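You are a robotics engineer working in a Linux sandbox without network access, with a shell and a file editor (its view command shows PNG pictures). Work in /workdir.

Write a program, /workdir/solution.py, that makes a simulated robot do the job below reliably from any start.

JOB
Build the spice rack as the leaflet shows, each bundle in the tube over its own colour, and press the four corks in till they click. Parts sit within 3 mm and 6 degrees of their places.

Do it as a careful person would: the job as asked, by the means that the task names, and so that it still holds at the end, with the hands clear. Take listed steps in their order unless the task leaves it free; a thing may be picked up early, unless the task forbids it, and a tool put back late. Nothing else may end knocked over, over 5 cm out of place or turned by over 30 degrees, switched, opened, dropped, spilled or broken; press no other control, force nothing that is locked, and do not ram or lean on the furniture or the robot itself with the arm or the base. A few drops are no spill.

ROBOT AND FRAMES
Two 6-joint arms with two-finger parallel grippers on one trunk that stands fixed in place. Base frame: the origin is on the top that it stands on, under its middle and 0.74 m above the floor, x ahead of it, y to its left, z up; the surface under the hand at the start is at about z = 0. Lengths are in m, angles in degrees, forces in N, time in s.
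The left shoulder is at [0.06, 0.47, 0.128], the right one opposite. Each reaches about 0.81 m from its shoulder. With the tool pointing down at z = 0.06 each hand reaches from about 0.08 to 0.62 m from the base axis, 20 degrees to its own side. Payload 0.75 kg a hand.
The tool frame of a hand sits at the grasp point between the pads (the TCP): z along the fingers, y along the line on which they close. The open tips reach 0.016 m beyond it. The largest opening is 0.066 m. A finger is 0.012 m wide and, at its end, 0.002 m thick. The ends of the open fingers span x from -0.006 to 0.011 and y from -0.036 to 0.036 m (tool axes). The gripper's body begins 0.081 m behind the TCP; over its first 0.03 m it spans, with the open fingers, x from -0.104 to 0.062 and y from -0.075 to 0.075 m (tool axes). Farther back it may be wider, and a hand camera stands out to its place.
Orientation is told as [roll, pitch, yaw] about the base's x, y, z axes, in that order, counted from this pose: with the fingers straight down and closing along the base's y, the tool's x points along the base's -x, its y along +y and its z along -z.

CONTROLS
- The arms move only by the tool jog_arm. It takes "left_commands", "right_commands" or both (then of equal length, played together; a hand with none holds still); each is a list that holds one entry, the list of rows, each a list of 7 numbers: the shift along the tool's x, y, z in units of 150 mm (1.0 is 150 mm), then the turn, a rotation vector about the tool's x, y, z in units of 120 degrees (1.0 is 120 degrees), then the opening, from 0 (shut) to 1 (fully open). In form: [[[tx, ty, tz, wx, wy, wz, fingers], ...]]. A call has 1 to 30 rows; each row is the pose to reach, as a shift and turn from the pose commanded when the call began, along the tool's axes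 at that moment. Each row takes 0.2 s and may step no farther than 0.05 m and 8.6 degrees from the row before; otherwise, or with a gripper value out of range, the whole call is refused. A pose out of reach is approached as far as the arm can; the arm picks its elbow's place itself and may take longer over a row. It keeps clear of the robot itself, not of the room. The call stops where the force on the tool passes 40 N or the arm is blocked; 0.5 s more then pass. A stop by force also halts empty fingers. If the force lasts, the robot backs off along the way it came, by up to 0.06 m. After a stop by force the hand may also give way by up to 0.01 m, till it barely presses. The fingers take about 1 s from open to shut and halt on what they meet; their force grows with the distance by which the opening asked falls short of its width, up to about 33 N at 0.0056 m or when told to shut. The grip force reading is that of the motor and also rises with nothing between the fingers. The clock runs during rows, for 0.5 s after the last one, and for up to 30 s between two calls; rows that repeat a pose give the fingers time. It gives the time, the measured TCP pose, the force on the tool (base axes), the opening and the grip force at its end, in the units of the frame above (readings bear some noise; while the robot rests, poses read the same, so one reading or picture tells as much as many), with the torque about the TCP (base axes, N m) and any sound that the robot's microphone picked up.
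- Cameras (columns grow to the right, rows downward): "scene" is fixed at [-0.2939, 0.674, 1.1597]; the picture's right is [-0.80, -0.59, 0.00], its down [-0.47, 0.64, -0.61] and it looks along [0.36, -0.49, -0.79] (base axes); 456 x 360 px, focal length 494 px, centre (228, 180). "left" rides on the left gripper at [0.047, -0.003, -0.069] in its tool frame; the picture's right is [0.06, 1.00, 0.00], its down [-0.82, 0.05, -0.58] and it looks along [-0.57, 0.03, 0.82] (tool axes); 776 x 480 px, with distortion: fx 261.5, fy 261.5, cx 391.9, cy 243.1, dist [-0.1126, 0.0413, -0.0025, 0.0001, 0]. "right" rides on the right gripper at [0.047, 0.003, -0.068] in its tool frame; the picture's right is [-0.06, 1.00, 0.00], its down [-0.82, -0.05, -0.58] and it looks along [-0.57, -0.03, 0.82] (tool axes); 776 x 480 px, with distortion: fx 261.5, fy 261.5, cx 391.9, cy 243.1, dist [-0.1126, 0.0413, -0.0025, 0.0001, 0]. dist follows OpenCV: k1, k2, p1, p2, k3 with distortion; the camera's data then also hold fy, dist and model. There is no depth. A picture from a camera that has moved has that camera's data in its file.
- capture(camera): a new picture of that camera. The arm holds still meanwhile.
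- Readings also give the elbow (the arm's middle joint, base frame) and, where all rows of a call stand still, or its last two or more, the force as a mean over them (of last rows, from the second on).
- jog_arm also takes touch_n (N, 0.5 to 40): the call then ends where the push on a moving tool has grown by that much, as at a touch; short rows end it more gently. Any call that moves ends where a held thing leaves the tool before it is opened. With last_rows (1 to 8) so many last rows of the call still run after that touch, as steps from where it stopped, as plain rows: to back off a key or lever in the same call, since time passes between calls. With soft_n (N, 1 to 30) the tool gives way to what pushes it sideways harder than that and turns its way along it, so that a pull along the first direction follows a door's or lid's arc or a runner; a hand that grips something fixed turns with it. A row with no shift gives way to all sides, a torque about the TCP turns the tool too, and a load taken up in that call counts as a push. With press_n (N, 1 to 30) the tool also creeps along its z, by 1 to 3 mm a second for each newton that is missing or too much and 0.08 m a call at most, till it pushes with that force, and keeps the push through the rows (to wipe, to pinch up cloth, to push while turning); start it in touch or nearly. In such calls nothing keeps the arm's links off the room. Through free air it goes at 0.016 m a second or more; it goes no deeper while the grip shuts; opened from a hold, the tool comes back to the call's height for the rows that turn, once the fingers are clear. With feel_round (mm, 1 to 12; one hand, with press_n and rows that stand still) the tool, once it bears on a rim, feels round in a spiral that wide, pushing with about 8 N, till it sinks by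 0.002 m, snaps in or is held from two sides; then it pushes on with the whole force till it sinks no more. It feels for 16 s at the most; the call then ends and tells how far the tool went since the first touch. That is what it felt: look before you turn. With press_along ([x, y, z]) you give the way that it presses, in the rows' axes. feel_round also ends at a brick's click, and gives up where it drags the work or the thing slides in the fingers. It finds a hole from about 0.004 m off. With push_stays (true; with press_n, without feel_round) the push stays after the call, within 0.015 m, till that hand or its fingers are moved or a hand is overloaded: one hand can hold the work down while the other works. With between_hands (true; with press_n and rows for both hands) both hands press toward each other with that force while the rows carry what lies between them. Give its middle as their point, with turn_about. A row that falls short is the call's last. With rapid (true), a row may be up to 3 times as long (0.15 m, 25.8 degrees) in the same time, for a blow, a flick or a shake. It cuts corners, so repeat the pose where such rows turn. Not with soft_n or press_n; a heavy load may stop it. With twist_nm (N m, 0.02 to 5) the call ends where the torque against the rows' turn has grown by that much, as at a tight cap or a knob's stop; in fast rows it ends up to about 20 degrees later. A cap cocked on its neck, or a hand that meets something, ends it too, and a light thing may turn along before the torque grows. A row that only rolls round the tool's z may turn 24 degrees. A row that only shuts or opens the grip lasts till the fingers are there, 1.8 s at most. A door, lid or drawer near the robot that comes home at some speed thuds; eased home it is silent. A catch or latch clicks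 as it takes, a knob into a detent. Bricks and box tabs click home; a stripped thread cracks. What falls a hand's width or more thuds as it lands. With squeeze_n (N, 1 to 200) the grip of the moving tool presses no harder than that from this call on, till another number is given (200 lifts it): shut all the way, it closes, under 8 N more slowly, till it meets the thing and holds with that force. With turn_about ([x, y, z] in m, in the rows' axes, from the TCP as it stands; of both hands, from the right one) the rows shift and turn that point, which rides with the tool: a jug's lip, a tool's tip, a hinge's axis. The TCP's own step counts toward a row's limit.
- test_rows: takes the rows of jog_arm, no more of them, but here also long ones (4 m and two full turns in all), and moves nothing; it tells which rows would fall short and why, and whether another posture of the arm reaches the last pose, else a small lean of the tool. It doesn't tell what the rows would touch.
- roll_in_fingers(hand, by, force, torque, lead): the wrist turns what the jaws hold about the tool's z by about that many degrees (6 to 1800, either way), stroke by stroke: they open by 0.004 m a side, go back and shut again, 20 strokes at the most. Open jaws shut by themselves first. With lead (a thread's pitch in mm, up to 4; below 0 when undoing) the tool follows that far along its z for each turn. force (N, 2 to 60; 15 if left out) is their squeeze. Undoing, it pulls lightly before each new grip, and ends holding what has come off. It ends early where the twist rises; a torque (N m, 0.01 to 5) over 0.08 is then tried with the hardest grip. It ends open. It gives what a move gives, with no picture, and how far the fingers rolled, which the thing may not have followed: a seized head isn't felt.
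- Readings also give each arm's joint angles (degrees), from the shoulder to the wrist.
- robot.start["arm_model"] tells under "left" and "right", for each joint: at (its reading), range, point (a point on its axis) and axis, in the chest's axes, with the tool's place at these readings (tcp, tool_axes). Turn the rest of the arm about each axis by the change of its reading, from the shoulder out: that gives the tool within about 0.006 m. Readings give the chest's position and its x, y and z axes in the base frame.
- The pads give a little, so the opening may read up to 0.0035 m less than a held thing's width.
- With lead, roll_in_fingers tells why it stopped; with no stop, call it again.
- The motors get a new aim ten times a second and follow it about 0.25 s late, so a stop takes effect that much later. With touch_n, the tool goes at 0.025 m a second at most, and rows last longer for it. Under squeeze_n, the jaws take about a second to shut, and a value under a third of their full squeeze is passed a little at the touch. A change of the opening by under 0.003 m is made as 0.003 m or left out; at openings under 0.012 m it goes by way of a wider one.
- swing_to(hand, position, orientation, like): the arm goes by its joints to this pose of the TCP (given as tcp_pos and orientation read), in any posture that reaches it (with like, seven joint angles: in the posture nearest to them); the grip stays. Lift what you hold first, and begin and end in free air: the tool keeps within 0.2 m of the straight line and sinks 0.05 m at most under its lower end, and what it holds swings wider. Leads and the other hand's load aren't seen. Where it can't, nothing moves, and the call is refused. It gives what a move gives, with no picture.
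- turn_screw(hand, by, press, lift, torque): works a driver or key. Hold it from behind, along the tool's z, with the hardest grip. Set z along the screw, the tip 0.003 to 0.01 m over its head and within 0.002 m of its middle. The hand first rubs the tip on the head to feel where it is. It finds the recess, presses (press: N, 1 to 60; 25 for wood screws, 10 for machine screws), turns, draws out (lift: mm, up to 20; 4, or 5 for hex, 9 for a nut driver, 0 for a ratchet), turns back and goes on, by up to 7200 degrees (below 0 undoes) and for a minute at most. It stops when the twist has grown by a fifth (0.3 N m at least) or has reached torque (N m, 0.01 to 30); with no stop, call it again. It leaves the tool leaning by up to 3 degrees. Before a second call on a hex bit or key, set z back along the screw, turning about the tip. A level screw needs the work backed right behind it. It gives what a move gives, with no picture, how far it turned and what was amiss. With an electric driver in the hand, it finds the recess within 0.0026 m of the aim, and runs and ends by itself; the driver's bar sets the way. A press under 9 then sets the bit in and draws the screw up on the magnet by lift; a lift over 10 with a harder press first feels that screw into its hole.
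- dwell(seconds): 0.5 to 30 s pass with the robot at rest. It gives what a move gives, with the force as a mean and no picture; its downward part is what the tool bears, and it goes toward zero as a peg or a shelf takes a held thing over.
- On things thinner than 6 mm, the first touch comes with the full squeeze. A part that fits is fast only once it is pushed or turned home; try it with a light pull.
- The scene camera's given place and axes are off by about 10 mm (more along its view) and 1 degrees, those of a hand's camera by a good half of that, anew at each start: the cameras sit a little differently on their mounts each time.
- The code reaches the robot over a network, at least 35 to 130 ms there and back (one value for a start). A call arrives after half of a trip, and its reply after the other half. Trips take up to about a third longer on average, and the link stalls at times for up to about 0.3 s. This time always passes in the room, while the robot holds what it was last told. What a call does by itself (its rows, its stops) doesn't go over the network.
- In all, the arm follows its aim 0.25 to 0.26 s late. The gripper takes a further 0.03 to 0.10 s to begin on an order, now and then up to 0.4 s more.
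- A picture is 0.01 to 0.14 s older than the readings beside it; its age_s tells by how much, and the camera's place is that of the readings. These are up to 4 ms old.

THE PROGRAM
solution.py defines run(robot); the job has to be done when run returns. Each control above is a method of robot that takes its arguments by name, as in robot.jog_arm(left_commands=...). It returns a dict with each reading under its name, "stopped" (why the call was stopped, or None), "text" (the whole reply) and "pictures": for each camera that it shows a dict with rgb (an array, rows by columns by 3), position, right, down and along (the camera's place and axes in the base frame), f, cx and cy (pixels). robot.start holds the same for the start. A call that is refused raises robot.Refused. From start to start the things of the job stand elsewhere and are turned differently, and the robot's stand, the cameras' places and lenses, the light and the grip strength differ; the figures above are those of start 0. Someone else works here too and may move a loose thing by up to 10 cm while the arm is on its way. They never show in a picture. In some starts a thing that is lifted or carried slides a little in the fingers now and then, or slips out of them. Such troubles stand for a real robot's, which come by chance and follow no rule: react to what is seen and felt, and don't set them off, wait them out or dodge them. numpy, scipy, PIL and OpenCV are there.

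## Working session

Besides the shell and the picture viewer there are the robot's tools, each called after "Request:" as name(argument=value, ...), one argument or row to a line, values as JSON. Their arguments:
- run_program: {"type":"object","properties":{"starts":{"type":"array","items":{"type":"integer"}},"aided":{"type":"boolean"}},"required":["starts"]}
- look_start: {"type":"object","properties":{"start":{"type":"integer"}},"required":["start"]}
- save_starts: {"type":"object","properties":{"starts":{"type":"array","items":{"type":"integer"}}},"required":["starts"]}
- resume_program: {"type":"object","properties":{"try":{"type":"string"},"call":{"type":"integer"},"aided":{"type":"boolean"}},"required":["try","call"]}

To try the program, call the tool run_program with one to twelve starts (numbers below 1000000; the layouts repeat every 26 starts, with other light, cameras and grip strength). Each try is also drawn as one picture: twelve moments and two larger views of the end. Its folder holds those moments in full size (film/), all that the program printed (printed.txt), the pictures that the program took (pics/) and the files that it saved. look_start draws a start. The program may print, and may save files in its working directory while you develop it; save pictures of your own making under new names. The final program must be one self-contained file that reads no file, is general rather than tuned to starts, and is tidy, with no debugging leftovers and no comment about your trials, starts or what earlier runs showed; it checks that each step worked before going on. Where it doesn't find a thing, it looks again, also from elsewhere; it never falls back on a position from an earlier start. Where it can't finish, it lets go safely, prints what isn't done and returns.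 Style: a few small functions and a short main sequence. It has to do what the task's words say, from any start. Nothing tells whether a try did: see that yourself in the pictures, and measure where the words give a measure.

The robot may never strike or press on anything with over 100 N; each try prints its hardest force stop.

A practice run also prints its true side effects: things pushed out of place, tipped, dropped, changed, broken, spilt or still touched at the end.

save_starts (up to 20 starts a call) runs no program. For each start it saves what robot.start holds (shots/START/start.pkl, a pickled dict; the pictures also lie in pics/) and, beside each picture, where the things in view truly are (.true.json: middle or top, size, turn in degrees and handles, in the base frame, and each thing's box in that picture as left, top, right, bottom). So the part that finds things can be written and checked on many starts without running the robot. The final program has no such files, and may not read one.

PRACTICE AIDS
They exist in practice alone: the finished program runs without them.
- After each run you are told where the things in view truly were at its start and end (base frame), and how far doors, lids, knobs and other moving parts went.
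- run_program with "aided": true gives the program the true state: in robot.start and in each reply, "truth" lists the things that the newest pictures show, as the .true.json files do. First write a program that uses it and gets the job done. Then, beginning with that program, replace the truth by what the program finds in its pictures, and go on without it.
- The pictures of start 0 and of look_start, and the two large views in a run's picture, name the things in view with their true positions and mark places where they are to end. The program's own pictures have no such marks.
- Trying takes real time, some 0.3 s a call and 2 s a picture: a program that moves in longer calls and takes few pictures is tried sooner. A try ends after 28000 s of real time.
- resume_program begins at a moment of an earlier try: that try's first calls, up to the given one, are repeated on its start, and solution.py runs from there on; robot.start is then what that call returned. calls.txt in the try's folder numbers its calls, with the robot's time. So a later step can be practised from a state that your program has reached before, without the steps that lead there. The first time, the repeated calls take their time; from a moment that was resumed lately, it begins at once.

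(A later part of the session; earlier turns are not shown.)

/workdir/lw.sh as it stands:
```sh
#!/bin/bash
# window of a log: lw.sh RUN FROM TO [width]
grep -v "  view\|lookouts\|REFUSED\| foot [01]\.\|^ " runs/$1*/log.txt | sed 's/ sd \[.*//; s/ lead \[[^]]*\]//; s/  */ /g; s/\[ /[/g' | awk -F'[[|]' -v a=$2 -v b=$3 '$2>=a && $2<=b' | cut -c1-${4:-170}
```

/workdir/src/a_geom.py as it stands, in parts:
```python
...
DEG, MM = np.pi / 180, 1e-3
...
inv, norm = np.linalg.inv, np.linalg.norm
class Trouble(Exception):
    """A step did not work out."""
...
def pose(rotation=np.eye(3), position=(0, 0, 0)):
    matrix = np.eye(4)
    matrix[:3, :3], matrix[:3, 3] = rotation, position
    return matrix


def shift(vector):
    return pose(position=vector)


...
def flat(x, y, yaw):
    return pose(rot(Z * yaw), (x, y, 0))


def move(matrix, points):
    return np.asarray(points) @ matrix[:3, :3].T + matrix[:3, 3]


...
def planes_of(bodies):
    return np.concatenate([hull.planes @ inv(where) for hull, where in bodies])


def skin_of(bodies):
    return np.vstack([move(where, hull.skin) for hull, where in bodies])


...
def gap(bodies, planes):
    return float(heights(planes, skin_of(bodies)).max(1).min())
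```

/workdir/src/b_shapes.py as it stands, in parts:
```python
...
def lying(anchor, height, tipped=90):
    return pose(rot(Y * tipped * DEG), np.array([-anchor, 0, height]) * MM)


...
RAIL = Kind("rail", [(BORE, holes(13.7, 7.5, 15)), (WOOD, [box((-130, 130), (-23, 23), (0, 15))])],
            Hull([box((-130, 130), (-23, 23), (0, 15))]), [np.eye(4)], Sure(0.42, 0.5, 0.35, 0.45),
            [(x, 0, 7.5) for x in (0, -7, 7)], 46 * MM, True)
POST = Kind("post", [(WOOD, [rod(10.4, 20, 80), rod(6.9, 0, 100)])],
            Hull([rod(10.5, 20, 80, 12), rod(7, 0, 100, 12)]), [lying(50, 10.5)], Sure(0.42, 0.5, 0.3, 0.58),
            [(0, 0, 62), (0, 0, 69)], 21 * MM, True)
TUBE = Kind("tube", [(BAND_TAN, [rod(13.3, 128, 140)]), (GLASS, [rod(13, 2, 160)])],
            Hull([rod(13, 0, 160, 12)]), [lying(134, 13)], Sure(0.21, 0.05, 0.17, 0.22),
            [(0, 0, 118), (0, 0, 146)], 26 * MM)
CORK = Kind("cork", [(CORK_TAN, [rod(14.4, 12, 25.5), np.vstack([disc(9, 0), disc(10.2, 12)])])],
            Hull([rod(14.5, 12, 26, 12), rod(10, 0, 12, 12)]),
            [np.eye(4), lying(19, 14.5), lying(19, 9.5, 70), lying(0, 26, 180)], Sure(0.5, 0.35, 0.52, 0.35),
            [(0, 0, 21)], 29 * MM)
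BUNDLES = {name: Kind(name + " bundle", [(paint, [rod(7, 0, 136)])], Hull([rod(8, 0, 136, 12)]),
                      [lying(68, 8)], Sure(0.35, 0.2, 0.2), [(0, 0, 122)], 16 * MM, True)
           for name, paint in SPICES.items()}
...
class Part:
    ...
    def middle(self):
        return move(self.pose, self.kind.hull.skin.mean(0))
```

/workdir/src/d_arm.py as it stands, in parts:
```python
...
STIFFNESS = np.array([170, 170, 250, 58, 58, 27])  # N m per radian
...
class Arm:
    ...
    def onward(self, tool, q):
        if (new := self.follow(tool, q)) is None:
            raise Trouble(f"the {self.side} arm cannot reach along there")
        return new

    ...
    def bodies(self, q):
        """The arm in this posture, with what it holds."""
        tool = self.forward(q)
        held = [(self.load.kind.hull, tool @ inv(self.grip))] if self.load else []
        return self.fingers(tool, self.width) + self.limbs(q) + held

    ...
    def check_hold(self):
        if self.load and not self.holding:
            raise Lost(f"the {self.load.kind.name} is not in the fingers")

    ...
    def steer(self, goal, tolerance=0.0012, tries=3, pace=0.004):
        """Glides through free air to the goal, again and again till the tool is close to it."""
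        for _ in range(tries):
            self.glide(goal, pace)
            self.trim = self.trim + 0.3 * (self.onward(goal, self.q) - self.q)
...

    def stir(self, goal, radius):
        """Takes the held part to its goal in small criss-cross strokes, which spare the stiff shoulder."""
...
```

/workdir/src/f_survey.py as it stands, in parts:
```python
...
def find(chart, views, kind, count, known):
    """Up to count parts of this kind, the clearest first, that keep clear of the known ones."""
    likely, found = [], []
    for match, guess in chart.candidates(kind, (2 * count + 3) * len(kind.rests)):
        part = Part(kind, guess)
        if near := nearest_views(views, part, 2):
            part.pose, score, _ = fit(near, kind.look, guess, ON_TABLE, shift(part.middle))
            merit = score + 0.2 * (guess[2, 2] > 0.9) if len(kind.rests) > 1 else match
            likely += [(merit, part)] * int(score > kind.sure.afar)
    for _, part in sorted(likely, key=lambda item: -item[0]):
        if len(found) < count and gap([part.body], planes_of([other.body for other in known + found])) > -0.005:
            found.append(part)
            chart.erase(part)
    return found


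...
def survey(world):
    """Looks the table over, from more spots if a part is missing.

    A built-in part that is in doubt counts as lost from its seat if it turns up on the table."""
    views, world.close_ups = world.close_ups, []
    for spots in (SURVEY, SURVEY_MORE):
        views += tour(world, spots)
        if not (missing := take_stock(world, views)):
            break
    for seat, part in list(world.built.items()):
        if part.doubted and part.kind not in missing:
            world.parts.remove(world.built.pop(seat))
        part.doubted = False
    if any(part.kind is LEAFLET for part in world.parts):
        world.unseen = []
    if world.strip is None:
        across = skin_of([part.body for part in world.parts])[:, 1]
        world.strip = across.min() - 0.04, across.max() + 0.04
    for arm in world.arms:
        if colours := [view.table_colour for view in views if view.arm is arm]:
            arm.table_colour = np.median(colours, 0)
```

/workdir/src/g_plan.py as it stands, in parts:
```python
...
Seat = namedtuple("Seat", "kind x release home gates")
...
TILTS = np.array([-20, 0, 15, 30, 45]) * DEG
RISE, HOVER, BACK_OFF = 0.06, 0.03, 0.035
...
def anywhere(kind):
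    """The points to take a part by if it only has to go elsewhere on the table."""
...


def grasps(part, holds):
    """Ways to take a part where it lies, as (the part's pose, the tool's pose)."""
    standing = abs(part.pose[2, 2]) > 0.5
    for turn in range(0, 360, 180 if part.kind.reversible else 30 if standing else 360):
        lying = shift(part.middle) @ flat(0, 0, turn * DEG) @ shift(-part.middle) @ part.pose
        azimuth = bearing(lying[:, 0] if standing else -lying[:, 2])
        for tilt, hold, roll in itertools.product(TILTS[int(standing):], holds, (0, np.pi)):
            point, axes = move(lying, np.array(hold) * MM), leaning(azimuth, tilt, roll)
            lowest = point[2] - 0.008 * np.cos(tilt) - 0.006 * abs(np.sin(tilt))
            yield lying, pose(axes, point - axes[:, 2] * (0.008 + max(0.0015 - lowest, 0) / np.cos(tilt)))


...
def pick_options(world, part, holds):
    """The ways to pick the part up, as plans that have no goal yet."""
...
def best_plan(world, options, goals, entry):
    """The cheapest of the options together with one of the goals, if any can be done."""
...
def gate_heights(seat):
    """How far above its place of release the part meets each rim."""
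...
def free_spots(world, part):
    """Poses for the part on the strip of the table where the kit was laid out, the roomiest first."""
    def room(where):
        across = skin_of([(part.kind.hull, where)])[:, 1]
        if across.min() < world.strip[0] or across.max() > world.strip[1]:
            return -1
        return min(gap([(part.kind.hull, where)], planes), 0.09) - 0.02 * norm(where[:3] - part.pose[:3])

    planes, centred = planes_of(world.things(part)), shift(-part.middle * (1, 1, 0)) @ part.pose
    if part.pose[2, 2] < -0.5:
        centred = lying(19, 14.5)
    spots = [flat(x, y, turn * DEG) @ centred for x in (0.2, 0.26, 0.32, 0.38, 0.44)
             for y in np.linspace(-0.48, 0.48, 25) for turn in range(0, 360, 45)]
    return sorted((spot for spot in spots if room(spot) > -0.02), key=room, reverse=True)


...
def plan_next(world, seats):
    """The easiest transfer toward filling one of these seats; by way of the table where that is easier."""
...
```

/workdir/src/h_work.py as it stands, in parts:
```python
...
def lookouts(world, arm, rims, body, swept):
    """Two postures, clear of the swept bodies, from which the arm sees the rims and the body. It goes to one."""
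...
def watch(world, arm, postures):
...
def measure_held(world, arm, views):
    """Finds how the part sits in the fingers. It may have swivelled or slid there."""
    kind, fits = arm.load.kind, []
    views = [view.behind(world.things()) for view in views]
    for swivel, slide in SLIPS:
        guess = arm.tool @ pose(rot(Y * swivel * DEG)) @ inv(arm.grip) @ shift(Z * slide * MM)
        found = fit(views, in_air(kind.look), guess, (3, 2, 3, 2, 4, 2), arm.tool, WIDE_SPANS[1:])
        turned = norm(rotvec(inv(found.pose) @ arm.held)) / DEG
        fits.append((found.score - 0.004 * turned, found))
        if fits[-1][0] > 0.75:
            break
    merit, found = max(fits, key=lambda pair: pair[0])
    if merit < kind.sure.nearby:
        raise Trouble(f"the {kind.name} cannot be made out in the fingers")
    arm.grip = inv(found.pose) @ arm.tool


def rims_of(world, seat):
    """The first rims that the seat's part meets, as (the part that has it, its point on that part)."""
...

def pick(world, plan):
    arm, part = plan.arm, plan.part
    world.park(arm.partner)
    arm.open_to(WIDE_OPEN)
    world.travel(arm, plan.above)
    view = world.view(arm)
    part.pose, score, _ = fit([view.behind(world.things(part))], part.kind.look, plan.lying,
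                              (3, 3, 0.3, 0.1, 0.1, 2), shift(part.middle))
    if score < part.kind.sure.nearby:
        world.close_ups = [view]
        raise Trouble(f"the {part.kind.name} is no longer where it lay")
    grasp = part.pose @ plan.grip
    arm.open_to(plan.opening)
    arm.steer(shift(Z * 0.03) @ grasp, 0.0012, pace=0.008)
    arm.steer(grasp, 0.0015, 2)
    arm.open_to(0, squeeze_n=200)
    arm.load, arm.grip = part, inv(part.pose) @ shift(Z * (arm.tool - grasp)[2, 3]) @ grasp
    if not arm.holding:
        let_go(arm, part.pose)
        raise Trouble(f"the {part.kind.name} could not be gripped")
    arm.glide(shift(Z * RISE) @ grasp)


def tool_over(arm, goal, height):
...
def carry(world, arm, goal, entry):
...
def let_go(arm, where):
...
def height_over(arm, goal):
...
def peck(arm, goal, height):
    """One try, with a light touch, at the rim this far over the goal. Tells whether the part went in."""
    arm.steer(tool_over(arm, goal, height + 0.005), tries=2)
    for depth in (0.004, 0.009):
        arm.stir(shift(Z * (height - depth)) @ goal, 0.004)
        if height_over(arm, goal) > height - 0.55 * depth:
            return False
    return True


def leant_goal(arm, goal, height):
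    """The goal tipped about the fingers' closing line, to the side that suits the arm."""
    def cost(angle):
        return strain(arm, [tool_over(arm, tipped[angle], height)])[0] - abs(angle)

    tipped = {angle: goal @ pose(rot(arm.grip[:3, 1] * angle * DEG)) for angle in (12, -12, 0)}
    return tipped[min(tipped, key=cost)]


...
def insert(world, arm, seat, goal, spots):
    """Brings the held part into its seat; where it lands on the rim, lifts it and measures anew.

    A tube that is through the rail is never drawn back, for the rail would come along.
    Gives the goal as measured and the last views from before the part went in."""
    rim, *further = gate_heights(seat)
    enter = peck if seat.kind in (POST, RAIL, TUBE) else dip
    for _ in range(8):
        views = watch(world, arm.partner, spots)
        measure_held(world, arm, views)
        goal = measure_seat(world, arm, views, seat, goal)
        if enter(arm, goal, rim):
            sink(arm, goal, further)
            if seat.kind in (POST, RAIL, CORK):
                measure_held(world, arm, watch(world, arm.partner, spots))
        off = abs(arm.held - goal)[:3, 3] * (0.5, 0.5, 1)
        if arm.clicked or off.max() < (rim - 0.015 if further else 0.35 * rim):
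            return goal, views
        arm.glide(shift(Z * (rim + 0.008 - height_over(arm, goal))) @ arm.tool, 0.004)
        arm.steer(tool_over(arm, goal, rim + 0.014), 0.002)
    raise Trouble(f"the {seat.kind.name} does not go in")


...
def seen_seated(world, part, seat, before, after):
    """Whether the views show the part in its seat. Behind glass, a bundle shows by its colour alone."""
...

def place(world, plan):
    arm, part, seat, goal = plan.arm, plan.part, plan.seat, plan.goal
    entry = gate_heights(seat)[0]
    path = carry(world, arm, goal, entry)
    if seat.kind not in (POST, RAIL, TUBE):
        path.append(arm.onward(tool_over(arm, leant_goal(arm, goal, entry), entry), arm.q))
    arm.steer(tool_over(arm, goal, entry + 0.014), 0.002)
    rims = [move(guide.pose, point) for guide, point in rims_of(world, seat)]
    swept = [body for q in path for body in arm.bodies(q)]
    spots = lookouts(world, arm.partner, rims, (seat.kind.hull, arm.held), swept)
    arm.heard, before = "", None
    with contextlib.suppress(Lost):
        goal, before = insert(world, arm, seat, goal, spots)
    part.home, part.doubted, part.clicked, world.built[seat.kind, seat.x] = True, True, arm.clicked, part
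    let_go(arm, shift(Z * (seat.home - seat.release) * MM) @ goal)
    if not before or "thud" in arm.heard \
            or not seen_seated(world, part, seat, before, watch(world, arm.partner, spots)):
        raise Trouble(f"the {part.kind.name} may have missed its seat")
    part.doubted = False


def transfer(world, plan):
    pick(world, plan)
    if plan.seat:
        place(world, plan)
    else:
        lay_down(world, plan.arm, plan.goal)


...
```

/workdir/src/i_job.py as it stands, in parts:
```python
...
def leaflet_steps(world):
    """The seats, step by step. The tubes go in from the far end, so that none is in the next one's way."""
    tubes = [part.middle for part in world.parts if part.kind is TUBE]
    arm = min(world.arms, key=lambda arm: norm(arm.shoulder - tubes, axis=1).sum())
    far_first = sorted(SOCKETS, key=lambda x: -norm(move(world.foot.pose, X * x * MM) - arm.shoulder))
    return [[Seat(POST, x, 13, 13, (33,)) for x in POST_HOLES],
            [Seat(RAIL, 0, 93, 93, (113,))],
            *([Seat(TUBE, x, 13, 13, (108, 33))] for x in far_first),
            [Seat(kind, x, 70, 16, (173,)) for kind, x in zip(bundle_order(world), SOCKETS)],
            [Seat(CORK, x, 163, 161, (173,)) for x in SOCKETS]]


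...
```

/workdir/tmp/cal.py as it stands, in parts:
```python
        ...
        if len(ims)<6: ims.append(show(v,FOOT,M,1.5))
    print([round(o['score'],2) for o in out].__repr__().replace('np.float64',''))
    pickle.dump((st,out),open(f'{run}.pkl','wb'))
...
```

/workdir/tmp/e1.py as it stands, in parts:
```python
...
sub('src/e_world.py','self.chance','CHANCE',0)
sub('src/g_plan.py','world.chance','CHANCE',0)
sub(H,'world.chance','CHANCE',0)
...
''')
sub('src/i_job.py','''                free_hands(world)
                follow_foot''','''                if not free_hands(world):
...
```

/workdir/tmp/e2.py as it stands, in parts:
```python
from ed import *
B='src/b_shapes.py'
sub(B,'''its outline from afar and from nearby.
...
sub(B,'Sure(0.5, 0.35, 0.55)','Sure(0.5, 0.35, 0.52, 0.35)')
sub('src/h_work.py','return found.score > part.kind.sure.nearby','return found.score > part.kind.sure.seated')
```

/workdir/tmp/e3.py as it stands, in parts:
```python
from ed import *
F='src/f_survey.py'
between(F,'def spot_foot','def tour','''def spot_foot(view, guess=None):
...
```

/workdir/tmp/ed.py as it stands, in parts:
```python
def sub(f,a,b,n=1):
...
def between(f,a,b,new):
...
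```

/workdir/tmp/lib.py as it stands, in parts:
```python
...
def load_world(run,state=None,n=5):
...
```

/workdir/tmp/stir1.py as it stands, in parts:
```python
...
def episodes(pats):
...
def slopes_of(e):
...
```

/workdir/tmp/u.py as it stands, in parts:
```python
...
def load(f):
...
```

```bash
cd /workdir/tmp; cat > stir2.py <<'EOF'
from stir1 import *
import collections
D=collections.defaultdict(list)
for e in episodes(['040','044','045']):
    S=slopes_of(e); c=(S[2]**2/STIFFNESS).sum()*1000; k=e['kind'].name.split()[-1]
    if k=='bundle' and e['run']>'045': k='bundledip'
    D[k].append((c,e['res'],e['run'][2:3]+e['run'][9:]))
for k,v in D.items():
    v.sort(); print(k,' '.join(f"{c:.1f}{r}" for c,r,n in v))
EOF
python stir2.py; cd ..; ./lw.sh 045_start19 150 300 150 | grep -A45 "plan rail" | cut -c1-130
```

```text
post 1.4+ 1.4+ 1.5+ 1.7+ 1.7+ 1.7+ 1.8+ 1.9+ 1.9-++-+++ 1.9+ 1.9+ 1.9+ 2.0+ 2.1+ 2.2+ 2.2+ 2.3+ 2.3+ 2.3+ 2.4+ 2.4-+ 2.4+ 2.4+ 2.4+ 2.4+ 2.5+ 2.5+ 2.5+ 2.6+ 2.6+ 2.6+ 2.8+ 2.8-+ 2.9+ 2.9+ 2.9-+ 3.1+ 3.3+ 3.3+ 3.3+ 3.6+ 4.6+
rail 1.4+ 1.6+ 1.6+ 1.9--+ 1.9-+ 1.9+ 1.9+ 1.9+ 2.0+ 2.0+ 2.0-++ 2.1+ 2.2-+ 2.3+ 2.3+ 2.3+ 2.3-+ 2.4+ 2.4+ 2.5+ 2.5-+
tube 1.8+ 1.9+ 2.0+ 2.0+ 2.1+ 2.1+ 2.1+-+ 2.2+ 2.2+ 2.3-+ 2.3+ 2.3+ 2.3+ 2.3+ 2.4--+ 2.4+ 2.4+ 2.5+ 2.5+ 2.5+ 2.5--+ 2.5+ 2.5+ 2.5+ 2.6+ 2.6+ 2.6+ 2.6+ 2.6+ 2.7+ 2.7--+ 2.7+ 2.7+ 2.7+ 2.7+ 2.7++ 2.7+ 2.8+ 2.8+ 2.8+ 2.8+++ 2.8+ 2.8+ 2.8+ 2.9-+ 2.9+ 2.9+ 2.9-+ 3.0+ 3.0+ 3.0+ 3.0+ 3.1+ 3.1+ 3.1+ 3.1+ 3.1+ 3.1-+ 3.2+ 3.2++ 3.2+ 3.2+ 3.3+ 3.3+ 3.3+ 3.3-+ 3.3+ 3.4-+ 3.4+ 3.5+ 3.5+ 3.5+ 3.5+ 3.6+ 3.6+ 3.6-+ 3.6-------- 3.7+ 4.0-+ 4.1+
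bundle 1.8+ 2.0+ 2.1+ 2.1+ 2.1+ 2.2+ 2.2+ 2.3+ 2.3+ 2.3+ 2.4+ 2.4+ 2.4+ 2.4------+ 2.5+ 2.5+ 2.5+ 2.5+ 2.5+ 2.6+ 2.7-+ 2.7+ 2.7+ 2.8----+ 2.8+ 2.8+ 2.8+ 2.9+ 2.9+ 2.9++ 3.0----+ 3.0----+ 3.1-------+ 3.2+ 3.2-------- 3.2+ 3.3+--+ 3.3+ 3.3+ 3.6+ 3.7+
cork 1.5+ 1.5+ 1.6----+ 1.6+ 1.6+ 1.6+ 1.7-+ 1.7+ 1.7+ 1.7+ 1.7+ 1.7+ 1.7+ 1.7+ 1.8+ 1.8+ 1.9+ 1.9+ 1.9--+ 1.9+ 1.9+ 1.9+ 2.0++ 2.0+ 2.0+ 2.0+ 2.0+ 2.0+ 2.1+ 2.1-+ 2.1+ 2.1+ 2.1+ 2.1+ 2.1+ 2.1-+ 2.2+ 2.2+ 2.2+ 2.2+ 2.2+ 2.2+ 2.2+ 2.2+ 2.2-------- 2.2+ 2.3+ 2.3+ 2.3+ 2.3+ 2.3+ 2.3+ 2.4+ 2.5-------- 2.6+ 2.6+ 2.6-----+- 2.7+ 2.7+ 2.7+ 2.7+ 2.8--+ 2.8+ 2.8+ 2.9+ 2.9+ 2.9+ 2.9+ 2.9+ 3.0-+ 3.0+ 3.0+ 3.1-----+ 3.1-+ 3.1+ 3.5+ 3.5+
bundledip 2.1+ 2.2+ 2.2+ 2.3+ 2.4+ 2.4+ 2.4+ 2.5+ 2.5-+ 2.5+ 2.6+ 2.6+ 2.6+ 2.6+ 2.7+ 2.8+ 2.9+ 2.9+ 3.0+ 3.0+ 3.1+ 3.2+ 3.2+ 3.3+ 3.3+ 3.4--+ 3.4+ 3.5+ 3.5+ 3.5+ 3.5+ 3.6+ 3.7+ 3.7+ 3.7+ 4.0+
[250|451] plan rail 0 left cost 1.5 open 62 from [191.6 343.9 7.7] above [-55. -16. 138. 9. 70. 31.] toolz [0.4 -2.5 -9.7] toolx [
[255|457] fit#24 rail 0.93 d [-0.6 -0.6 -0.2] [0. 0. -0.1] 
[257|459] glide l z48.3 err [0.9 0.1 0.2] [0. -0.4 0.3] w61.9 
[258|460] glide l z18.3 err [0.2 0.3 0.2] [0.3 -0.1 -0.1] w61.9 
[260|464] glide l z78.3 err [-0.7 0.9 -0.7] [-0.1 0.4 -0.2] tip [-0.8 0.9 -0.7] z 59.6 w45.1 
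[265|472] glide l z145.0 err [-0.5 0.8 -0.5] [0.1 -0. -0.2] tip [-0.6 0.8 -0.5] z 126.5 w45.1 
[267|480] eyes [array([-115.7, -185.1, 112.8]), array([159.2, -275.4, 158.2])]
[272|487] fit#27 rail 0.78 d [0.9 0.8 0.3] [0.2 0.6 0.2] 78
[272|487] fit#28 post 0.83 d [-0.2 0. -0.1] [0.1 -0.2 -0. ] 
[272|487] fit#29 post 0.78 d [-0.1 -0.3 -1.3] [0.3 -0.2 0. ] 
[273|489] glide l z134.8 err [0.5 -0.1 1. ] [-0. -0. 0.1] tip [0.6 -0.1 1. ] z 118.2 w45.1 
[274|498] stir [0.6 -1.4 4.6] z 112.8
[274|498] PECK rail 20 False [0.6 -1.4 0.6]
[275|499] glide l z137.7 err [0.1 -0.1 -2. ] [0.3 0.1 -0.2] tip [-0. -0. -2.1] z 118.2 w45.1 
[276|500] glide l z143.8 err [0.5 0.1 -3.3] [0.3 0.1 -0.1] tip [0.4 0.2 -3.3] z 122.9 w45.1 
[281|508] fit#32 rail 0.69 d [1.1 0.6 -1.1] [0.6 -0.1 0.1] 69 69 69 69 69 12 28 8 18 69 69
[281|508] fit#33 post 0.74 d [-0. -0.1 -0.5] [0. -0.2 -0. ] 
[281|508] fit#34 post 0.76 d [-0.1 -0.7 -1.1] [0. -0.1 0. ] 
[282|510] glide l z135.8 err [0.7 -0.7 2.8] [-0.3 0.1 0.1] tip [0.7 -0.8 2.8] z 120.0 w45.1 
[283|511] glide l z135.8 err [-0.2 -0.4 0. ] [-0. -0.2 0. ] tip [-0.2 -0.4 0. ] z 117.2 w45.1 
[284|520] stir [-0.8 0.2 -2.4] z 105.8
[285|529] stir [-0.8 -1.3 -0.6] z 102.6
[285|529] PECK rail 20 True [-0.8 -1.3 -9.6]
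[286|531] glide l z109.1 err [1.8 -4.3 11.3] [-1.5 -0.8 0.2] tip [2.1 -4.8 11.6] z 102.1 w45.1 
[287|540] stir [0.8 -3.6 7.6] z 102.2
[287|540] LOWER False [0.8 -3.6 10. ]
[292|550] fit#37 rail 0.73 d [-1.3 0.1 0.7] [6. 1.6 -0.3] 73 60 73 14 73 10 72 10 71 17 73
[293|553] glide l z137.8 err [-0.5 0.4 -2.9] [0.5 0.4 -0.3] tip [-0.7 0.5 -3. ] z 117.1 w45.1 
[294|555] glide l z143.0 err [-0.7 -0.1 -2.3] [0.4 0.2 -0.1] tip [-0.8 0.1 -2.4] z 123.8 w45.1 
[299|562] fit#40 rail 0.77 d [-0. 0.4 -0.1] [0.2 -0.2 0.2] 77
[299|562] fit#41 post 0.91 d [-0.2 -0.2 -0.6] [0. -0.2 -0. ] 
[299|562] fit#42 post 0.74 d [-0.7 -0.7 -1.1] [0.1 -0.1 0. ] 
[300|563] glide l z133.9 err [-0.2 -0.3 0.5] [-0. -0.1 0.1] tip [-0.2 -0.3 0.5] z 117.5 w45.1 
```

```bash
cd /workdir; for r in 14 16 17 19 15; do echo == $r; grep -B5 -A0 "TROUBLE" runs/045_start$r/log.txt | grep -v view | sed 's/ sd \[.*//; s/ lead \[[^]]*\]//; s/ above .*//; s/  */ /g' | cut -c1-140 | tail -n 6;  grep -A1 "\] survey$" runs/045_start$r/log.txt | grep "[0-9],"| sed 's/  */ /g' | cut -c1-330; done
```

```text
== 14
--
[806|1721] change 0.109
[806|1721] change 0.124
[806|1727] plan vanilla bundle TABLE [ 211. -153.] right cost 6.1 open 32 from [ 252.3 -226.4 7.7]
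[813|1737] fit#140 vanilla bundle 0.03 d [-4.2 0.8 -0. ] [ 0. 0. -0.8] 
[813|1737] TROUBLE the vanilla bundle is no longer where it lay
[120|228] foot354,106 leaf638,76 rail192,414 post276,325 post273,-271 cork337,384/1.0 cork346,303/1.0 cork581,-224/1.0 cork239,-377/1.0 vani247,-227 cinn419,-59 lemo431,-128 veti407,-247 tube261,-178 tube458,-178 tube261,-138 tube233,-82
[484|936] cork336,384/1.0 cork346,303/1.0 cork580,-228/1.0 cork239,-376/1.0 vani252,-226 cinn417,-60 lemo430,-128 veti410,-245 tube263,-145 tube233,-80 tube457,-175
[847|1777] cork337,384/1.0 cork346,303/1.0 cork580,-225/1.0 cork238,-376/1.0 vani330,-263
== 16
[449|963] fit#68 vanilla bundle 0.44 d [-0.1 1.1 0. ] [ 0. -0. -0.4] 
[451|965] glide r z48.4 err [0.1 0. 0.1] [-0.2 -0. -0.2] w32.0 
[452|967] glide r z18.4 err [-0.5 0.1 0.7] [ 0.1 -0.1 -0.2] w32.0 
[455|970] glide r z49.8 err [-0.2 -0.8 -1.2] [0.1 0.2 0.2] w24.0 
[456|971] glide r z78.6 err [ 0. -0.1 -0.7] [0.1 0.1 0.2] w24.0 
[456|971] TROUBLE the vanilla bundle could not be gripped
[129|232] foot319,48 leaf638,22 rail186,384 post254,330 post187,-323 cork461,-34/1.0 cork283,-344/1.0 cork575,-297/1.0 cork356,292/1.0 vani251,-278 cinn423,-124 lemo431,-178 veti438,-323 tube261,-228 tube261,-188 tube467,-219 tube229,-146
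[491|1016] cork283,-344/1.0 cork576,-297/1.0 cork355,292/1.0 cork283,-345/-1.0 vani248,-222 cinn423,-124 lemo432,-178 veti438,-324
[855|1843] cork461,-34/1.0
== 17
[128|223] bundle_order
[128|223] ['vanilla bundle', 'cinnamon bundle', 'lemongrass bundle', 'vetiver bundle']
[128|230] plan post -110 left cost 1.5 open 37 from [296.1 372.6 10.1]
[131|244] fit#1 post 0.00 d [-0. 0. 0.] [ 0. -0. 0.] 
[131|244] TROUBLE the post is no longer where it lay
[128|223] foot337,49 leaf641,8 rail211,305 post296,373 post343,-342 cork395,224/1.0 cork585,-280/1.0 cork201,-373/1.0 cork288,232/1.0 vani218,-287 cinn424,-117 lemo429,-187 veti449,-283 tube462,-237 tube265,-192 tube265,-233 tube204,-138
[165|292] rail210,305 post309,464 post343,-343 cork395,223/1.0 cork585,-280/1.0 cork288,232/1.0 cork201,-373/1.0 vani218,-287 cinn423,-117 lemo428,-187 veti449,-283 tube265,-233 tube462,-236 tube265,-193 tube205,-138
== 19
[169|323] fit#10 foot 0.99 d [ 0.2 -0.2 0.4] [ 0. 0. -0.3] 
[169|323] fit#11 post 0.92 d [ 0.2 0.2 -0.6] [ 0.2 -0.2 0.1] 
[169|323] plan post 110 right cost 2.0 open 37 from [ 289. -364.5 10.1]
[177|335] fit#12 post 0.19 d [-3.9 5. 0. ] [0. 0. 0.3] 
[177|335] TROUBLE the post is no longer where it lay
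[132|247] foot321,51 leaf644,27 rail192,344 post358,387 post289,-364 cork590,-281/1.0 cork415,133/1.0 cork379,-397/1.0 cork404,244/1.0 vani249,-316 cinn441,-136 lemo440,-176 veti465,-313 tube267,-238 tube275,-139 tube449,-220 tube270,-188
[211|378] rail192,344 post239,-356 cork591,-281/1.0 cork379,-397/1.0 cork416,133/1.0 cork404,244/1.0 vani250,-316 cinn438,-136 lemo438,-176 veti465,-312 tube267,-237 tube275,-139 tube446,-220 tube269,-187
== 15
[372|791] fit#59 tube 0.89 d [0. 0.3 0.3] [ 0. -0. -0.] 
[374|792] glide r z51.3 err [-0. 0.2 0.4] [-0. 0. -0.] w41.7 
[375|794] glide r z21.3 err [ 0.3 -0.2 0.1] [-0.1 0.1 0.1] w41.7 
[377|797] jog_arm {} (right hand): the held thing left the tool; the commanded pose is now the []
[377|797] TROUBLE the tube is not in the fingers
[120|218] foot353,-29 leaf645,-64 rail188,222 post270,151 post317,-454 cork321,-158/1.0 cork529,-428/1.0 cork378,346/1.0 cork402,282/1.0 vani241,-379 cinn425,-207 lemo431,-284 veti418,-389 tube451,-333 tube255,-232 tube262,-293 tube262,-333
[411|840] cork530,-429/1.0 cork379,346/1.0 cork403,282/1.0 cork320,-158/1.0 vani241,-379 cinn428,-206 lemo434,-284 veti418,-389 tube285,-246
```

```bash
cd /workdir/tmp; cat > tip1.py <<'EOF'
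from lib import *
import lib
lib.bundle_order=lambda w:list(BUNDLES.values())
def tr(w,p):
    p.part.pose=p.goal
    if len(out)>5: raise Trouble('loop')
    if p.seat: out.append(f"{p.arm.side[0]}{p.cost:.0f}"); w.built[p.seat.kind,p.seat.x]=p.part; p.part.home=True
    else: out.append(f"({p.arm.side[0]}{p.cost:.0f}>{p.part.middle[0]*100:.0f},{p.part.middle[1]*100:.0f})")
lib.transfer=tr; lib.press=lambda w,c:None
rest=CORK.rests[int(sys.argv[1])]
for x,y in [(.283,-.345),(.2,-.1),(.45,-.25),(.55,-.28),(.35,.29),(.46,-.03),(.25,.2),(.45,.2)]:
    w=load_world('045_start16'); ys=[-.39,.55]; w.strip=ys
    c=w.built.pop((CORK,23)); c.home=False; c.pose=flat(x,y,x*50)@rest; out=[]; t0=time.time()
    try:
        while (CORK,23) not in w.built: tr(w,plan_next(w,[Seat(CORK,23,163,161,(173,))]))
    except Trouble as e: out.append(str(e))
    print(x,y,*out,f'{time.time()-t0:.0f}s',len(pick_options(w,c,anywhere(CORK))),flush=True)
EOF
export OMP_NUM_THREADS=1; (timeout 500 python tip1.py 3 > o1.txt 2>&1 & timeout 500 python tip1.py 2 >o2.txt 2>&1; wait); cat o1.txt o2.txt
```

```text
0.283 -0.345 no cork can be taken 15s 71
0.2 -0.1 (r18>26,-28) r4 7s 80
0.45 -0.25 no cork can be taken 17s 71
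0.55 -0.28 (r18>38,-32) r4 13s 80
0.35 0.29 no cork can be taken 26s 75
0.46 -0.03 (r22>26,-28) r4 9s 80
0.25 0.2 no cork can be taken 26s 63
0.45 0.2 (l19>38,32) l3 10s 79
0.283 -0.345 r3 0s 83
0.2 -0.1 r4 0s 74
0.45 -0.25 r4 0s 80
0.55 -0.28 r4 0s 80
0.35 0.29 l3 0s 79
0.46 -0.03 r3 0s 83
0.25 0.2 l3 0s 79
0.45 0.2 l7 0s 79
```

```bash
cd /workdir/tmp; cat > tip2.py <<'EOF'
from lib import *
for x,y in [(.283,-.345),(.45,-.25),(.35,.29),(.25,.2)]:
    w=load_world('045_start16'); w.strip=[-.39,.55]
    c=w.built.pop((CORK,23)); c.home=False; c.pose=flat(x,y,x*50)@CORK.rests[3]
    op=pick_options(w,c,anywhere(CORK)); tl=[round(np.arccos(-(o.lying@o.grip)[2,2])/DEG) for o in op]
    print(x,y,[(i,round(o.cost,1),o.arm.side[0],int((o.lying@o.grip)[2,0]>0)) for i,(o,t) in enumerate(zip(op,tl)) if t==45][:6],op[tl.index(45)].grip[:3,3]*1000)
    for tipped,h in ((90,14.5),(105,16),(115,17)):
        best=[]
        for yaw in range(0,360,45):
            g=flat(.3,np.sign(y)*.3,yaw*DEG)@lying(19,h,tipped)
            p=best_plan(w,op,[g],RISE-HOVER)
            if p: best.append((round(p.cost,1),round(np.arccos(-(p.goal@p.grip)[2,2])/DEG),round(move(p.goal@p.grip,Z*.016)[2]*1000,1),round(skin_of([(CORK.hull,g)])[:,2].min()*1000,1)))
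        print('  ',tipped,sorted(best)[:3])
EOF
python tip2.py 2>&1 | sed 's/np.float64//g'
```

```text
0.283 -0.345 [(61, (2.8), 'r', 0), (62, (2.8), 'r', 0), (63, (2.9), 'r', 0), (64, (2.9), 'r', 0), (65, (3.0), 'r', 0), (66, (3.0), 'r', 0)] [-12.06   0.     8.94]
   90 [((17.3), 45, (15.2), (-0.3)), ((17.4), 45, (15.2), (-0.3)), ((17.4), 45, (15.2), (-0.3))]
   105 [((1.6), 45, (10.2), (-5.1)), ((1.6), 45, (10.2), (-5.1)), ((1.7), 45, (10.2), (-5.1))]
   115 [((1.3), 35, (7.7), (-7.4)), ((1.3), 35, (7.7), (-7.4)), ((1.4), 35, (7.7), (-7.4))]
0.45 -0.25 [(61, (2.8), 'r', 0), (62, (2.9), 'r', 0), (63, (2.9), 'r', 0), (64, (3.0), 'r', 0), (65, (3.0), 'r', 0), (67, (3.8), 'r', 0)] [-12.06  -0.     8.94]
   90 [((17.3), 45, (15.2), (-0.3)), ((17.4), 45, (15.2), (-0.3)), ((17.5), 45, (15.2), (-0.3))]
   105 [((1.7), 45, (10.2), (-5.1)), ((1.8), 45, (10.2), (-5.1)), ((1.9), 45, (10.2), (-5.1))]
   115 [((1.3), 35, (7.7), (-7.4)), ((1.4), 35, (7.7), (-7.4)), ((1.4), 35, (7.7), (-7.4))]
0.35 0.29 [(57, (2.7), 'l', 0), (58, (2.8), 'l', 0), (59, (2.9), 'l', 0), (61, (3.1), 'l', 0), (62, (3.1), 'l', 0), (67, (5.0), 'l', 0)] [-12.06   0.     8.94]
   90 [((17.3), 45, (15.2), (-0.3)), ((17.5), 45, (15.2), (-0.3)), ((17.5), 45, (15.2), (-0.3))]
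   105 [((1.6), 45, (10.2), (-5.1)), ((1.8), 45, (10.2), (-5.1)), ((1.8), 45, (10.2), (-5.1))]
   115 [((1.3), 35, (7.7), (-7.4)), ((1.5), 35, (7.7), (-7.4)), ((1.5), 35, (7.7), (-7.4))]
0.25 0.2 [(45, (2.8), 'l', 0), (46, (2.9), 'l', 0), (48, (3.0), 'l', 0), (49, (3.1), 'l', 0), (50, (3.2), 'l', 0), (51, (3.3), 'r', 0)] [-12.06   0.     8.94]
   90 [((17.4), 45, (15.2), (-0.3)), ((17.5), 45, (15.2), (-0.3)), ((17.6), 45, (15.2), (-0.3))]
   105 [((1.8), 45, (10.2), (-5.1)), ((1.9), 45, (10.2), (-5.1)), ((2.0), 45, (10.2), (-5.1))]
   115 [((1.5), 35, (7.7), (-7.4)), ((1.6), 35, (7.7), (-7.4)), ((1.6), 35, (7.7), (-7.4))]
```

```bash
cd /workdir; cat > tmp/e4.py <<'EOF'
from ed import *
G='src/g_plan.py'
sub(G,'''    standing = abs(part.pose[2, 2]) > 0.5
''','''    standing = abs(part.pose[2, 2]) > 0.5
    tilts = TILTS[-1:] if part.upside_down else TILTS[int(standing):]
''')
sub(G,'itertools.product(TILTS[int(standing):], holds','itertools.product(tilts, holds')
sub(G,'''    if part.pose[2, 2] < -0.5:
        centred = lying(19, 14.5)
''','''    if part.upside_down:
        centred = lying(19, 21, 105)
''')
sub('src/b_shapes.py','''        return move(self.pose, self.kind.hull.skin.mean(0))
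''','''        return move(self.pose, self.kind.hull.skin.mean(0))

    @property
    def upside_down(self):
        return self.pose[2, 2] < -0.5

    def clear_of(self, other):
        return gap([self.body], planes_of([other.body])) > -0.005 and norm(self.middle - other.middle) > 0.012
''')
sub('src/f_survey.py','''gap([part.body], planes_of([other.body for other in known + found])) > -0.005:''','''all(part.clear_of(other) for other in known + found):''')
between('src/h_work.py','''    for depth in (0.004, 0.009):''','def leant_goal','''    for depth in (0.004, 0.009, 0.014):
        arm.stir(shift(Z * (height - depth)) @ goal, 0.004)
        if height_over(arm, goal) < height - 0.0065:
            return True
    return False


''')
sub('src/h_work.py','''"""One try, with a light touch, at the rim''','''"""One try, with a light but growing touch, at the rim''')
EOF
cd tmp; python e4.py; timeout 500 python tip1.py 3; cd ..; for r in 13 15 16 19; do grep -B3 -A2 "force on\|40 N\|passed" runs/045_start$r/log.txt | grep -v view | sed 's/ lead \[[^]]*\]//; s/  */ /g' | cut -c1-170 | head -14; echo; done
```

```text
0.283 -0.345 (r7>26,-33) r4 2s 80
0.2 -0.1 (r8>20,-24) r5 1s 80
0.45 -0.25 (r7>38,-28) r4 1s 80
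0.55 -0.28 (r7>44,-32) r4 1s 80
0.35 0.29 (l6>32,33) l3 1s 79
0.46 -0.03 (r8>38,-16) r4 1s 80
0.25 0.2 (l6>25,24) l3 1s 79
0.45 0.2 (l6>38,32) l3 1s 79
[928|1980] PUSH l [ 0. -0. -12.] [-1.25, 2.3, 20.56] tip [-1. 1.6 -0.3] 
[929|1984] PUSH l [ 0. -0. -14.] [7.08, -12.67, 31.16] tip [-1. 1.1 0.1] 
[930|1988] PUSH l [ 0. -0. -16.] [4.27, -9.29, 33.4] tip [-1. 1.6 -0.5] 
[931|1993] jog_arm {} (left hand): the force on the tool passed its limit at 40 N (the readings []
[931|1993] PUSH l [ 0. -0. -18.] [6.85, -13.12, 38.29] tip [-1.1 0.4 1.4] 
[932|1996] PUSH l [0. 0. 0.] [2.7, -4.11, -2.63] tip [-0.6 0.2 1.5] 

[822|1819] PUSH r [ 0. 0. -8.] [4.28, 4.64, 20.53] tip [ 0. -1. -0.] 
[823|1823] PUSH r [ 0. 0. -10.] [-7.11, -9.59, 14.1] tip [-1.7 -2.4 -0.5] 
[824|1829] PUSH r [ 0. 0. -12.] [11.43, 14.64, 31.6] tip [-0.6 -0.8 -0.1] 
[825|1834] jog_arm {} (right hand): the force on the tool passed its limit at 40 N (the reading []
[825|1834] PUSH r [ 0. 0. -14.] [8.59, 9.52, 30.75] tip [-0.4 -2.5 1.3] 
[826|1838] PUSH r [0. 0. 0.] [6.55, 8.22, -0.81] tip [0.7 0.5 1.1] 
--
[846|1907] PUSH r [ 0. 0. -12.] [2.54, 4.3, 26.02] tip [-0.6 -1.6 -0.1] 
[847|1912] PUSH r [ 0. 0. -14.] [4.7, 6.64, 29.45] tip [-0.2 -1.1 0.1] 
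[848|1916] PUSH r [ 0. 0. -16.] [2.45, 3.94, 30.47] tip [-1. -1.3 -0.4] 
[849|1921] jog_arm {} (right hand): the force on the tool passed its limit at 40 N (the reading ['heard: snap']
[849|1921] PUSH r [ 0. 0. -18.] [4.09, 6.29, 35.0] tip [-1.5 -1.4 0.6] CLICK
[850|1925] PUSH r [0. 0. 0.] [-3.22, -3.84, -8.24] tip [-0.6 -0.1 2.1] CLICK

[925|2036] PUSH l [ 0. -0. -12.] [2.77, -4.24, 25.55] tip [-0.3 0.8 -0.3] 
[926|2041] PUSH l [ 0. -0. -14.] [1.07, -0.44, 26.27] tip [-0.6 1.2 -0.1] 
[927|2045] PUSH l [ 0. -0. -16.] [5.43, -9.22, 35.28] tip [-0.3 0.8 -0.2] 
[928|2049] jog_arm {} (left hand): the force on the tool passed its limit at 40 N (the readings []
[928|2049] PUSH l [ 0. -0. -18.] None tip [-1.4 1.1 0.9] 
[929|2053] PUSH l [0. 0. 0.] [-0.35, 1.3, -6.75] tip [0. 0.5 0.9] 

[915|2070] PUSH r [ 0. 0. -8.] [6.67, 10.34, 23.71] tip [-0.9 -0.8 -0.9] 
[916|2075] PUSH r [ 0. 0. -10.] [8.12, 13.7, 28.52] tip [-0.5 -1. -0. ] 
[917|2078] PUSH r [ 0. 0. -12.] [5.6, 9.17, 28.75] tip [-0.8 -0.8 -0.1] 
[918|2082] jog_arm {} (right hand): the force on the tool passed its limit at 40 N (the reading ['heard: snap']
[918|2082] PUSH r [ 0. 0. -14.] [5.8, 9.0, 30.78] tip [-0.6 -1.9 -0.1] CLICK
[919|2085] PUSH r [0. 0. 0.] [-0.65, -1.72, -7.41] tip [ 0.3 -0.5 0.8] CLICK
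```

```bash
cd /workdir; cat > tmp/e5.py <<'EOF'
from ed import *
H='src/h_work.py'
sub(H,'''    kind, fits = arm.load.kind, []
''','''    arm.check_hold()
    kind, fits = arm.load.kind, []
''')
between(H,'def place(','def transfer(','''def hover(world, arm, seat, goal, path):
    """Holds the part just over its seat and brings the other hand up. Gives that hand's lookouts."""
    entry = gate_heights(seat)[0]
    if seat.kind not in STIRRED_IN:
        path = [*path, arm.onward(tool_over(arm, leant_goal(arm, goal, entry), entry), arm.q)]
    arm.steer(tool_over(arm, goal, entry + 0.014), 0.002)
    rims = [move(guide.pose, point) for guide, point in rims_of(world, seat)]
    swept = [body for q in path for body in arm.bodies(q)]
    return lookouts(world, arm.partner, rims, (seat.kind.hull, arm.held), swept)


def place(world, plan):
    """Seats the held part. Where that is not seen to have worked, the part stays in doubt."""
    arm, part, seat, goal = plan.arm, plan.part, plan.seat, plan.goal
    path = carry(world, arm, goal, gate_heights(seat)[0])
    arm.heard, before = "", None
    with contextlib.suppress(Lost):
        spots = hover(world, arm, seat, goal, path)
        goal, before = insert(world, arm, seat, goal, spots)
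    world.built[seat.kind, seat.x] = part
    part.home, part.doubted, part.clicked = True, True, arm.clicked
    let_go(arm, shift(Z * (seat.home - seat.release) * MM) @ goal)
    if not before or "thud" in arm.heard \\
            or not seen_seated(world, part, seat, before, watch(world, arm.partner, spots)):
        raise Trouble(f"the {part.kind.name} may have missed its seat")
    part.doubted = False


''')
sub(H,'enter = peck if seat.kind in (POST, RAIL, TUBE) else dip','enter = peck if seat.kind in STIRRED_IN else dip')
sub(H,'''def pick(world, plan):''','''STIRRED_IN = (POST, RAIL, TUBE)


def pick(world, plan):''')
sub('src/i_job.py','''    tubes = [part.middle for part in world.parts if part.kind is TUBE]
    arm = min(world.arms, key=lambda arm: norm(arm.shoulder - tubes, axis=1).sum())
''','''    tubes = [part.middle for part in world.parts if part.kind is TUBE]
    arm = min(world.arms, key=lambda arm: sum(norm(arm.shoulder - tube) for tube in tubes))
''')
sub('src/f_survey.py','''            world.parts.remove(world.built.pop(seat))
''','''            world.parts.remove(world.built.pop(seat))
        elif part.doubted:
            print(f"The {part.kind.name} is not on the table, so it is taken to be in its seat.")
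''')
EOF
cd tmp; python e5.py; cd ..; cp -r src tmp/src_047; python build.py log
```

```text
1737 lines
```

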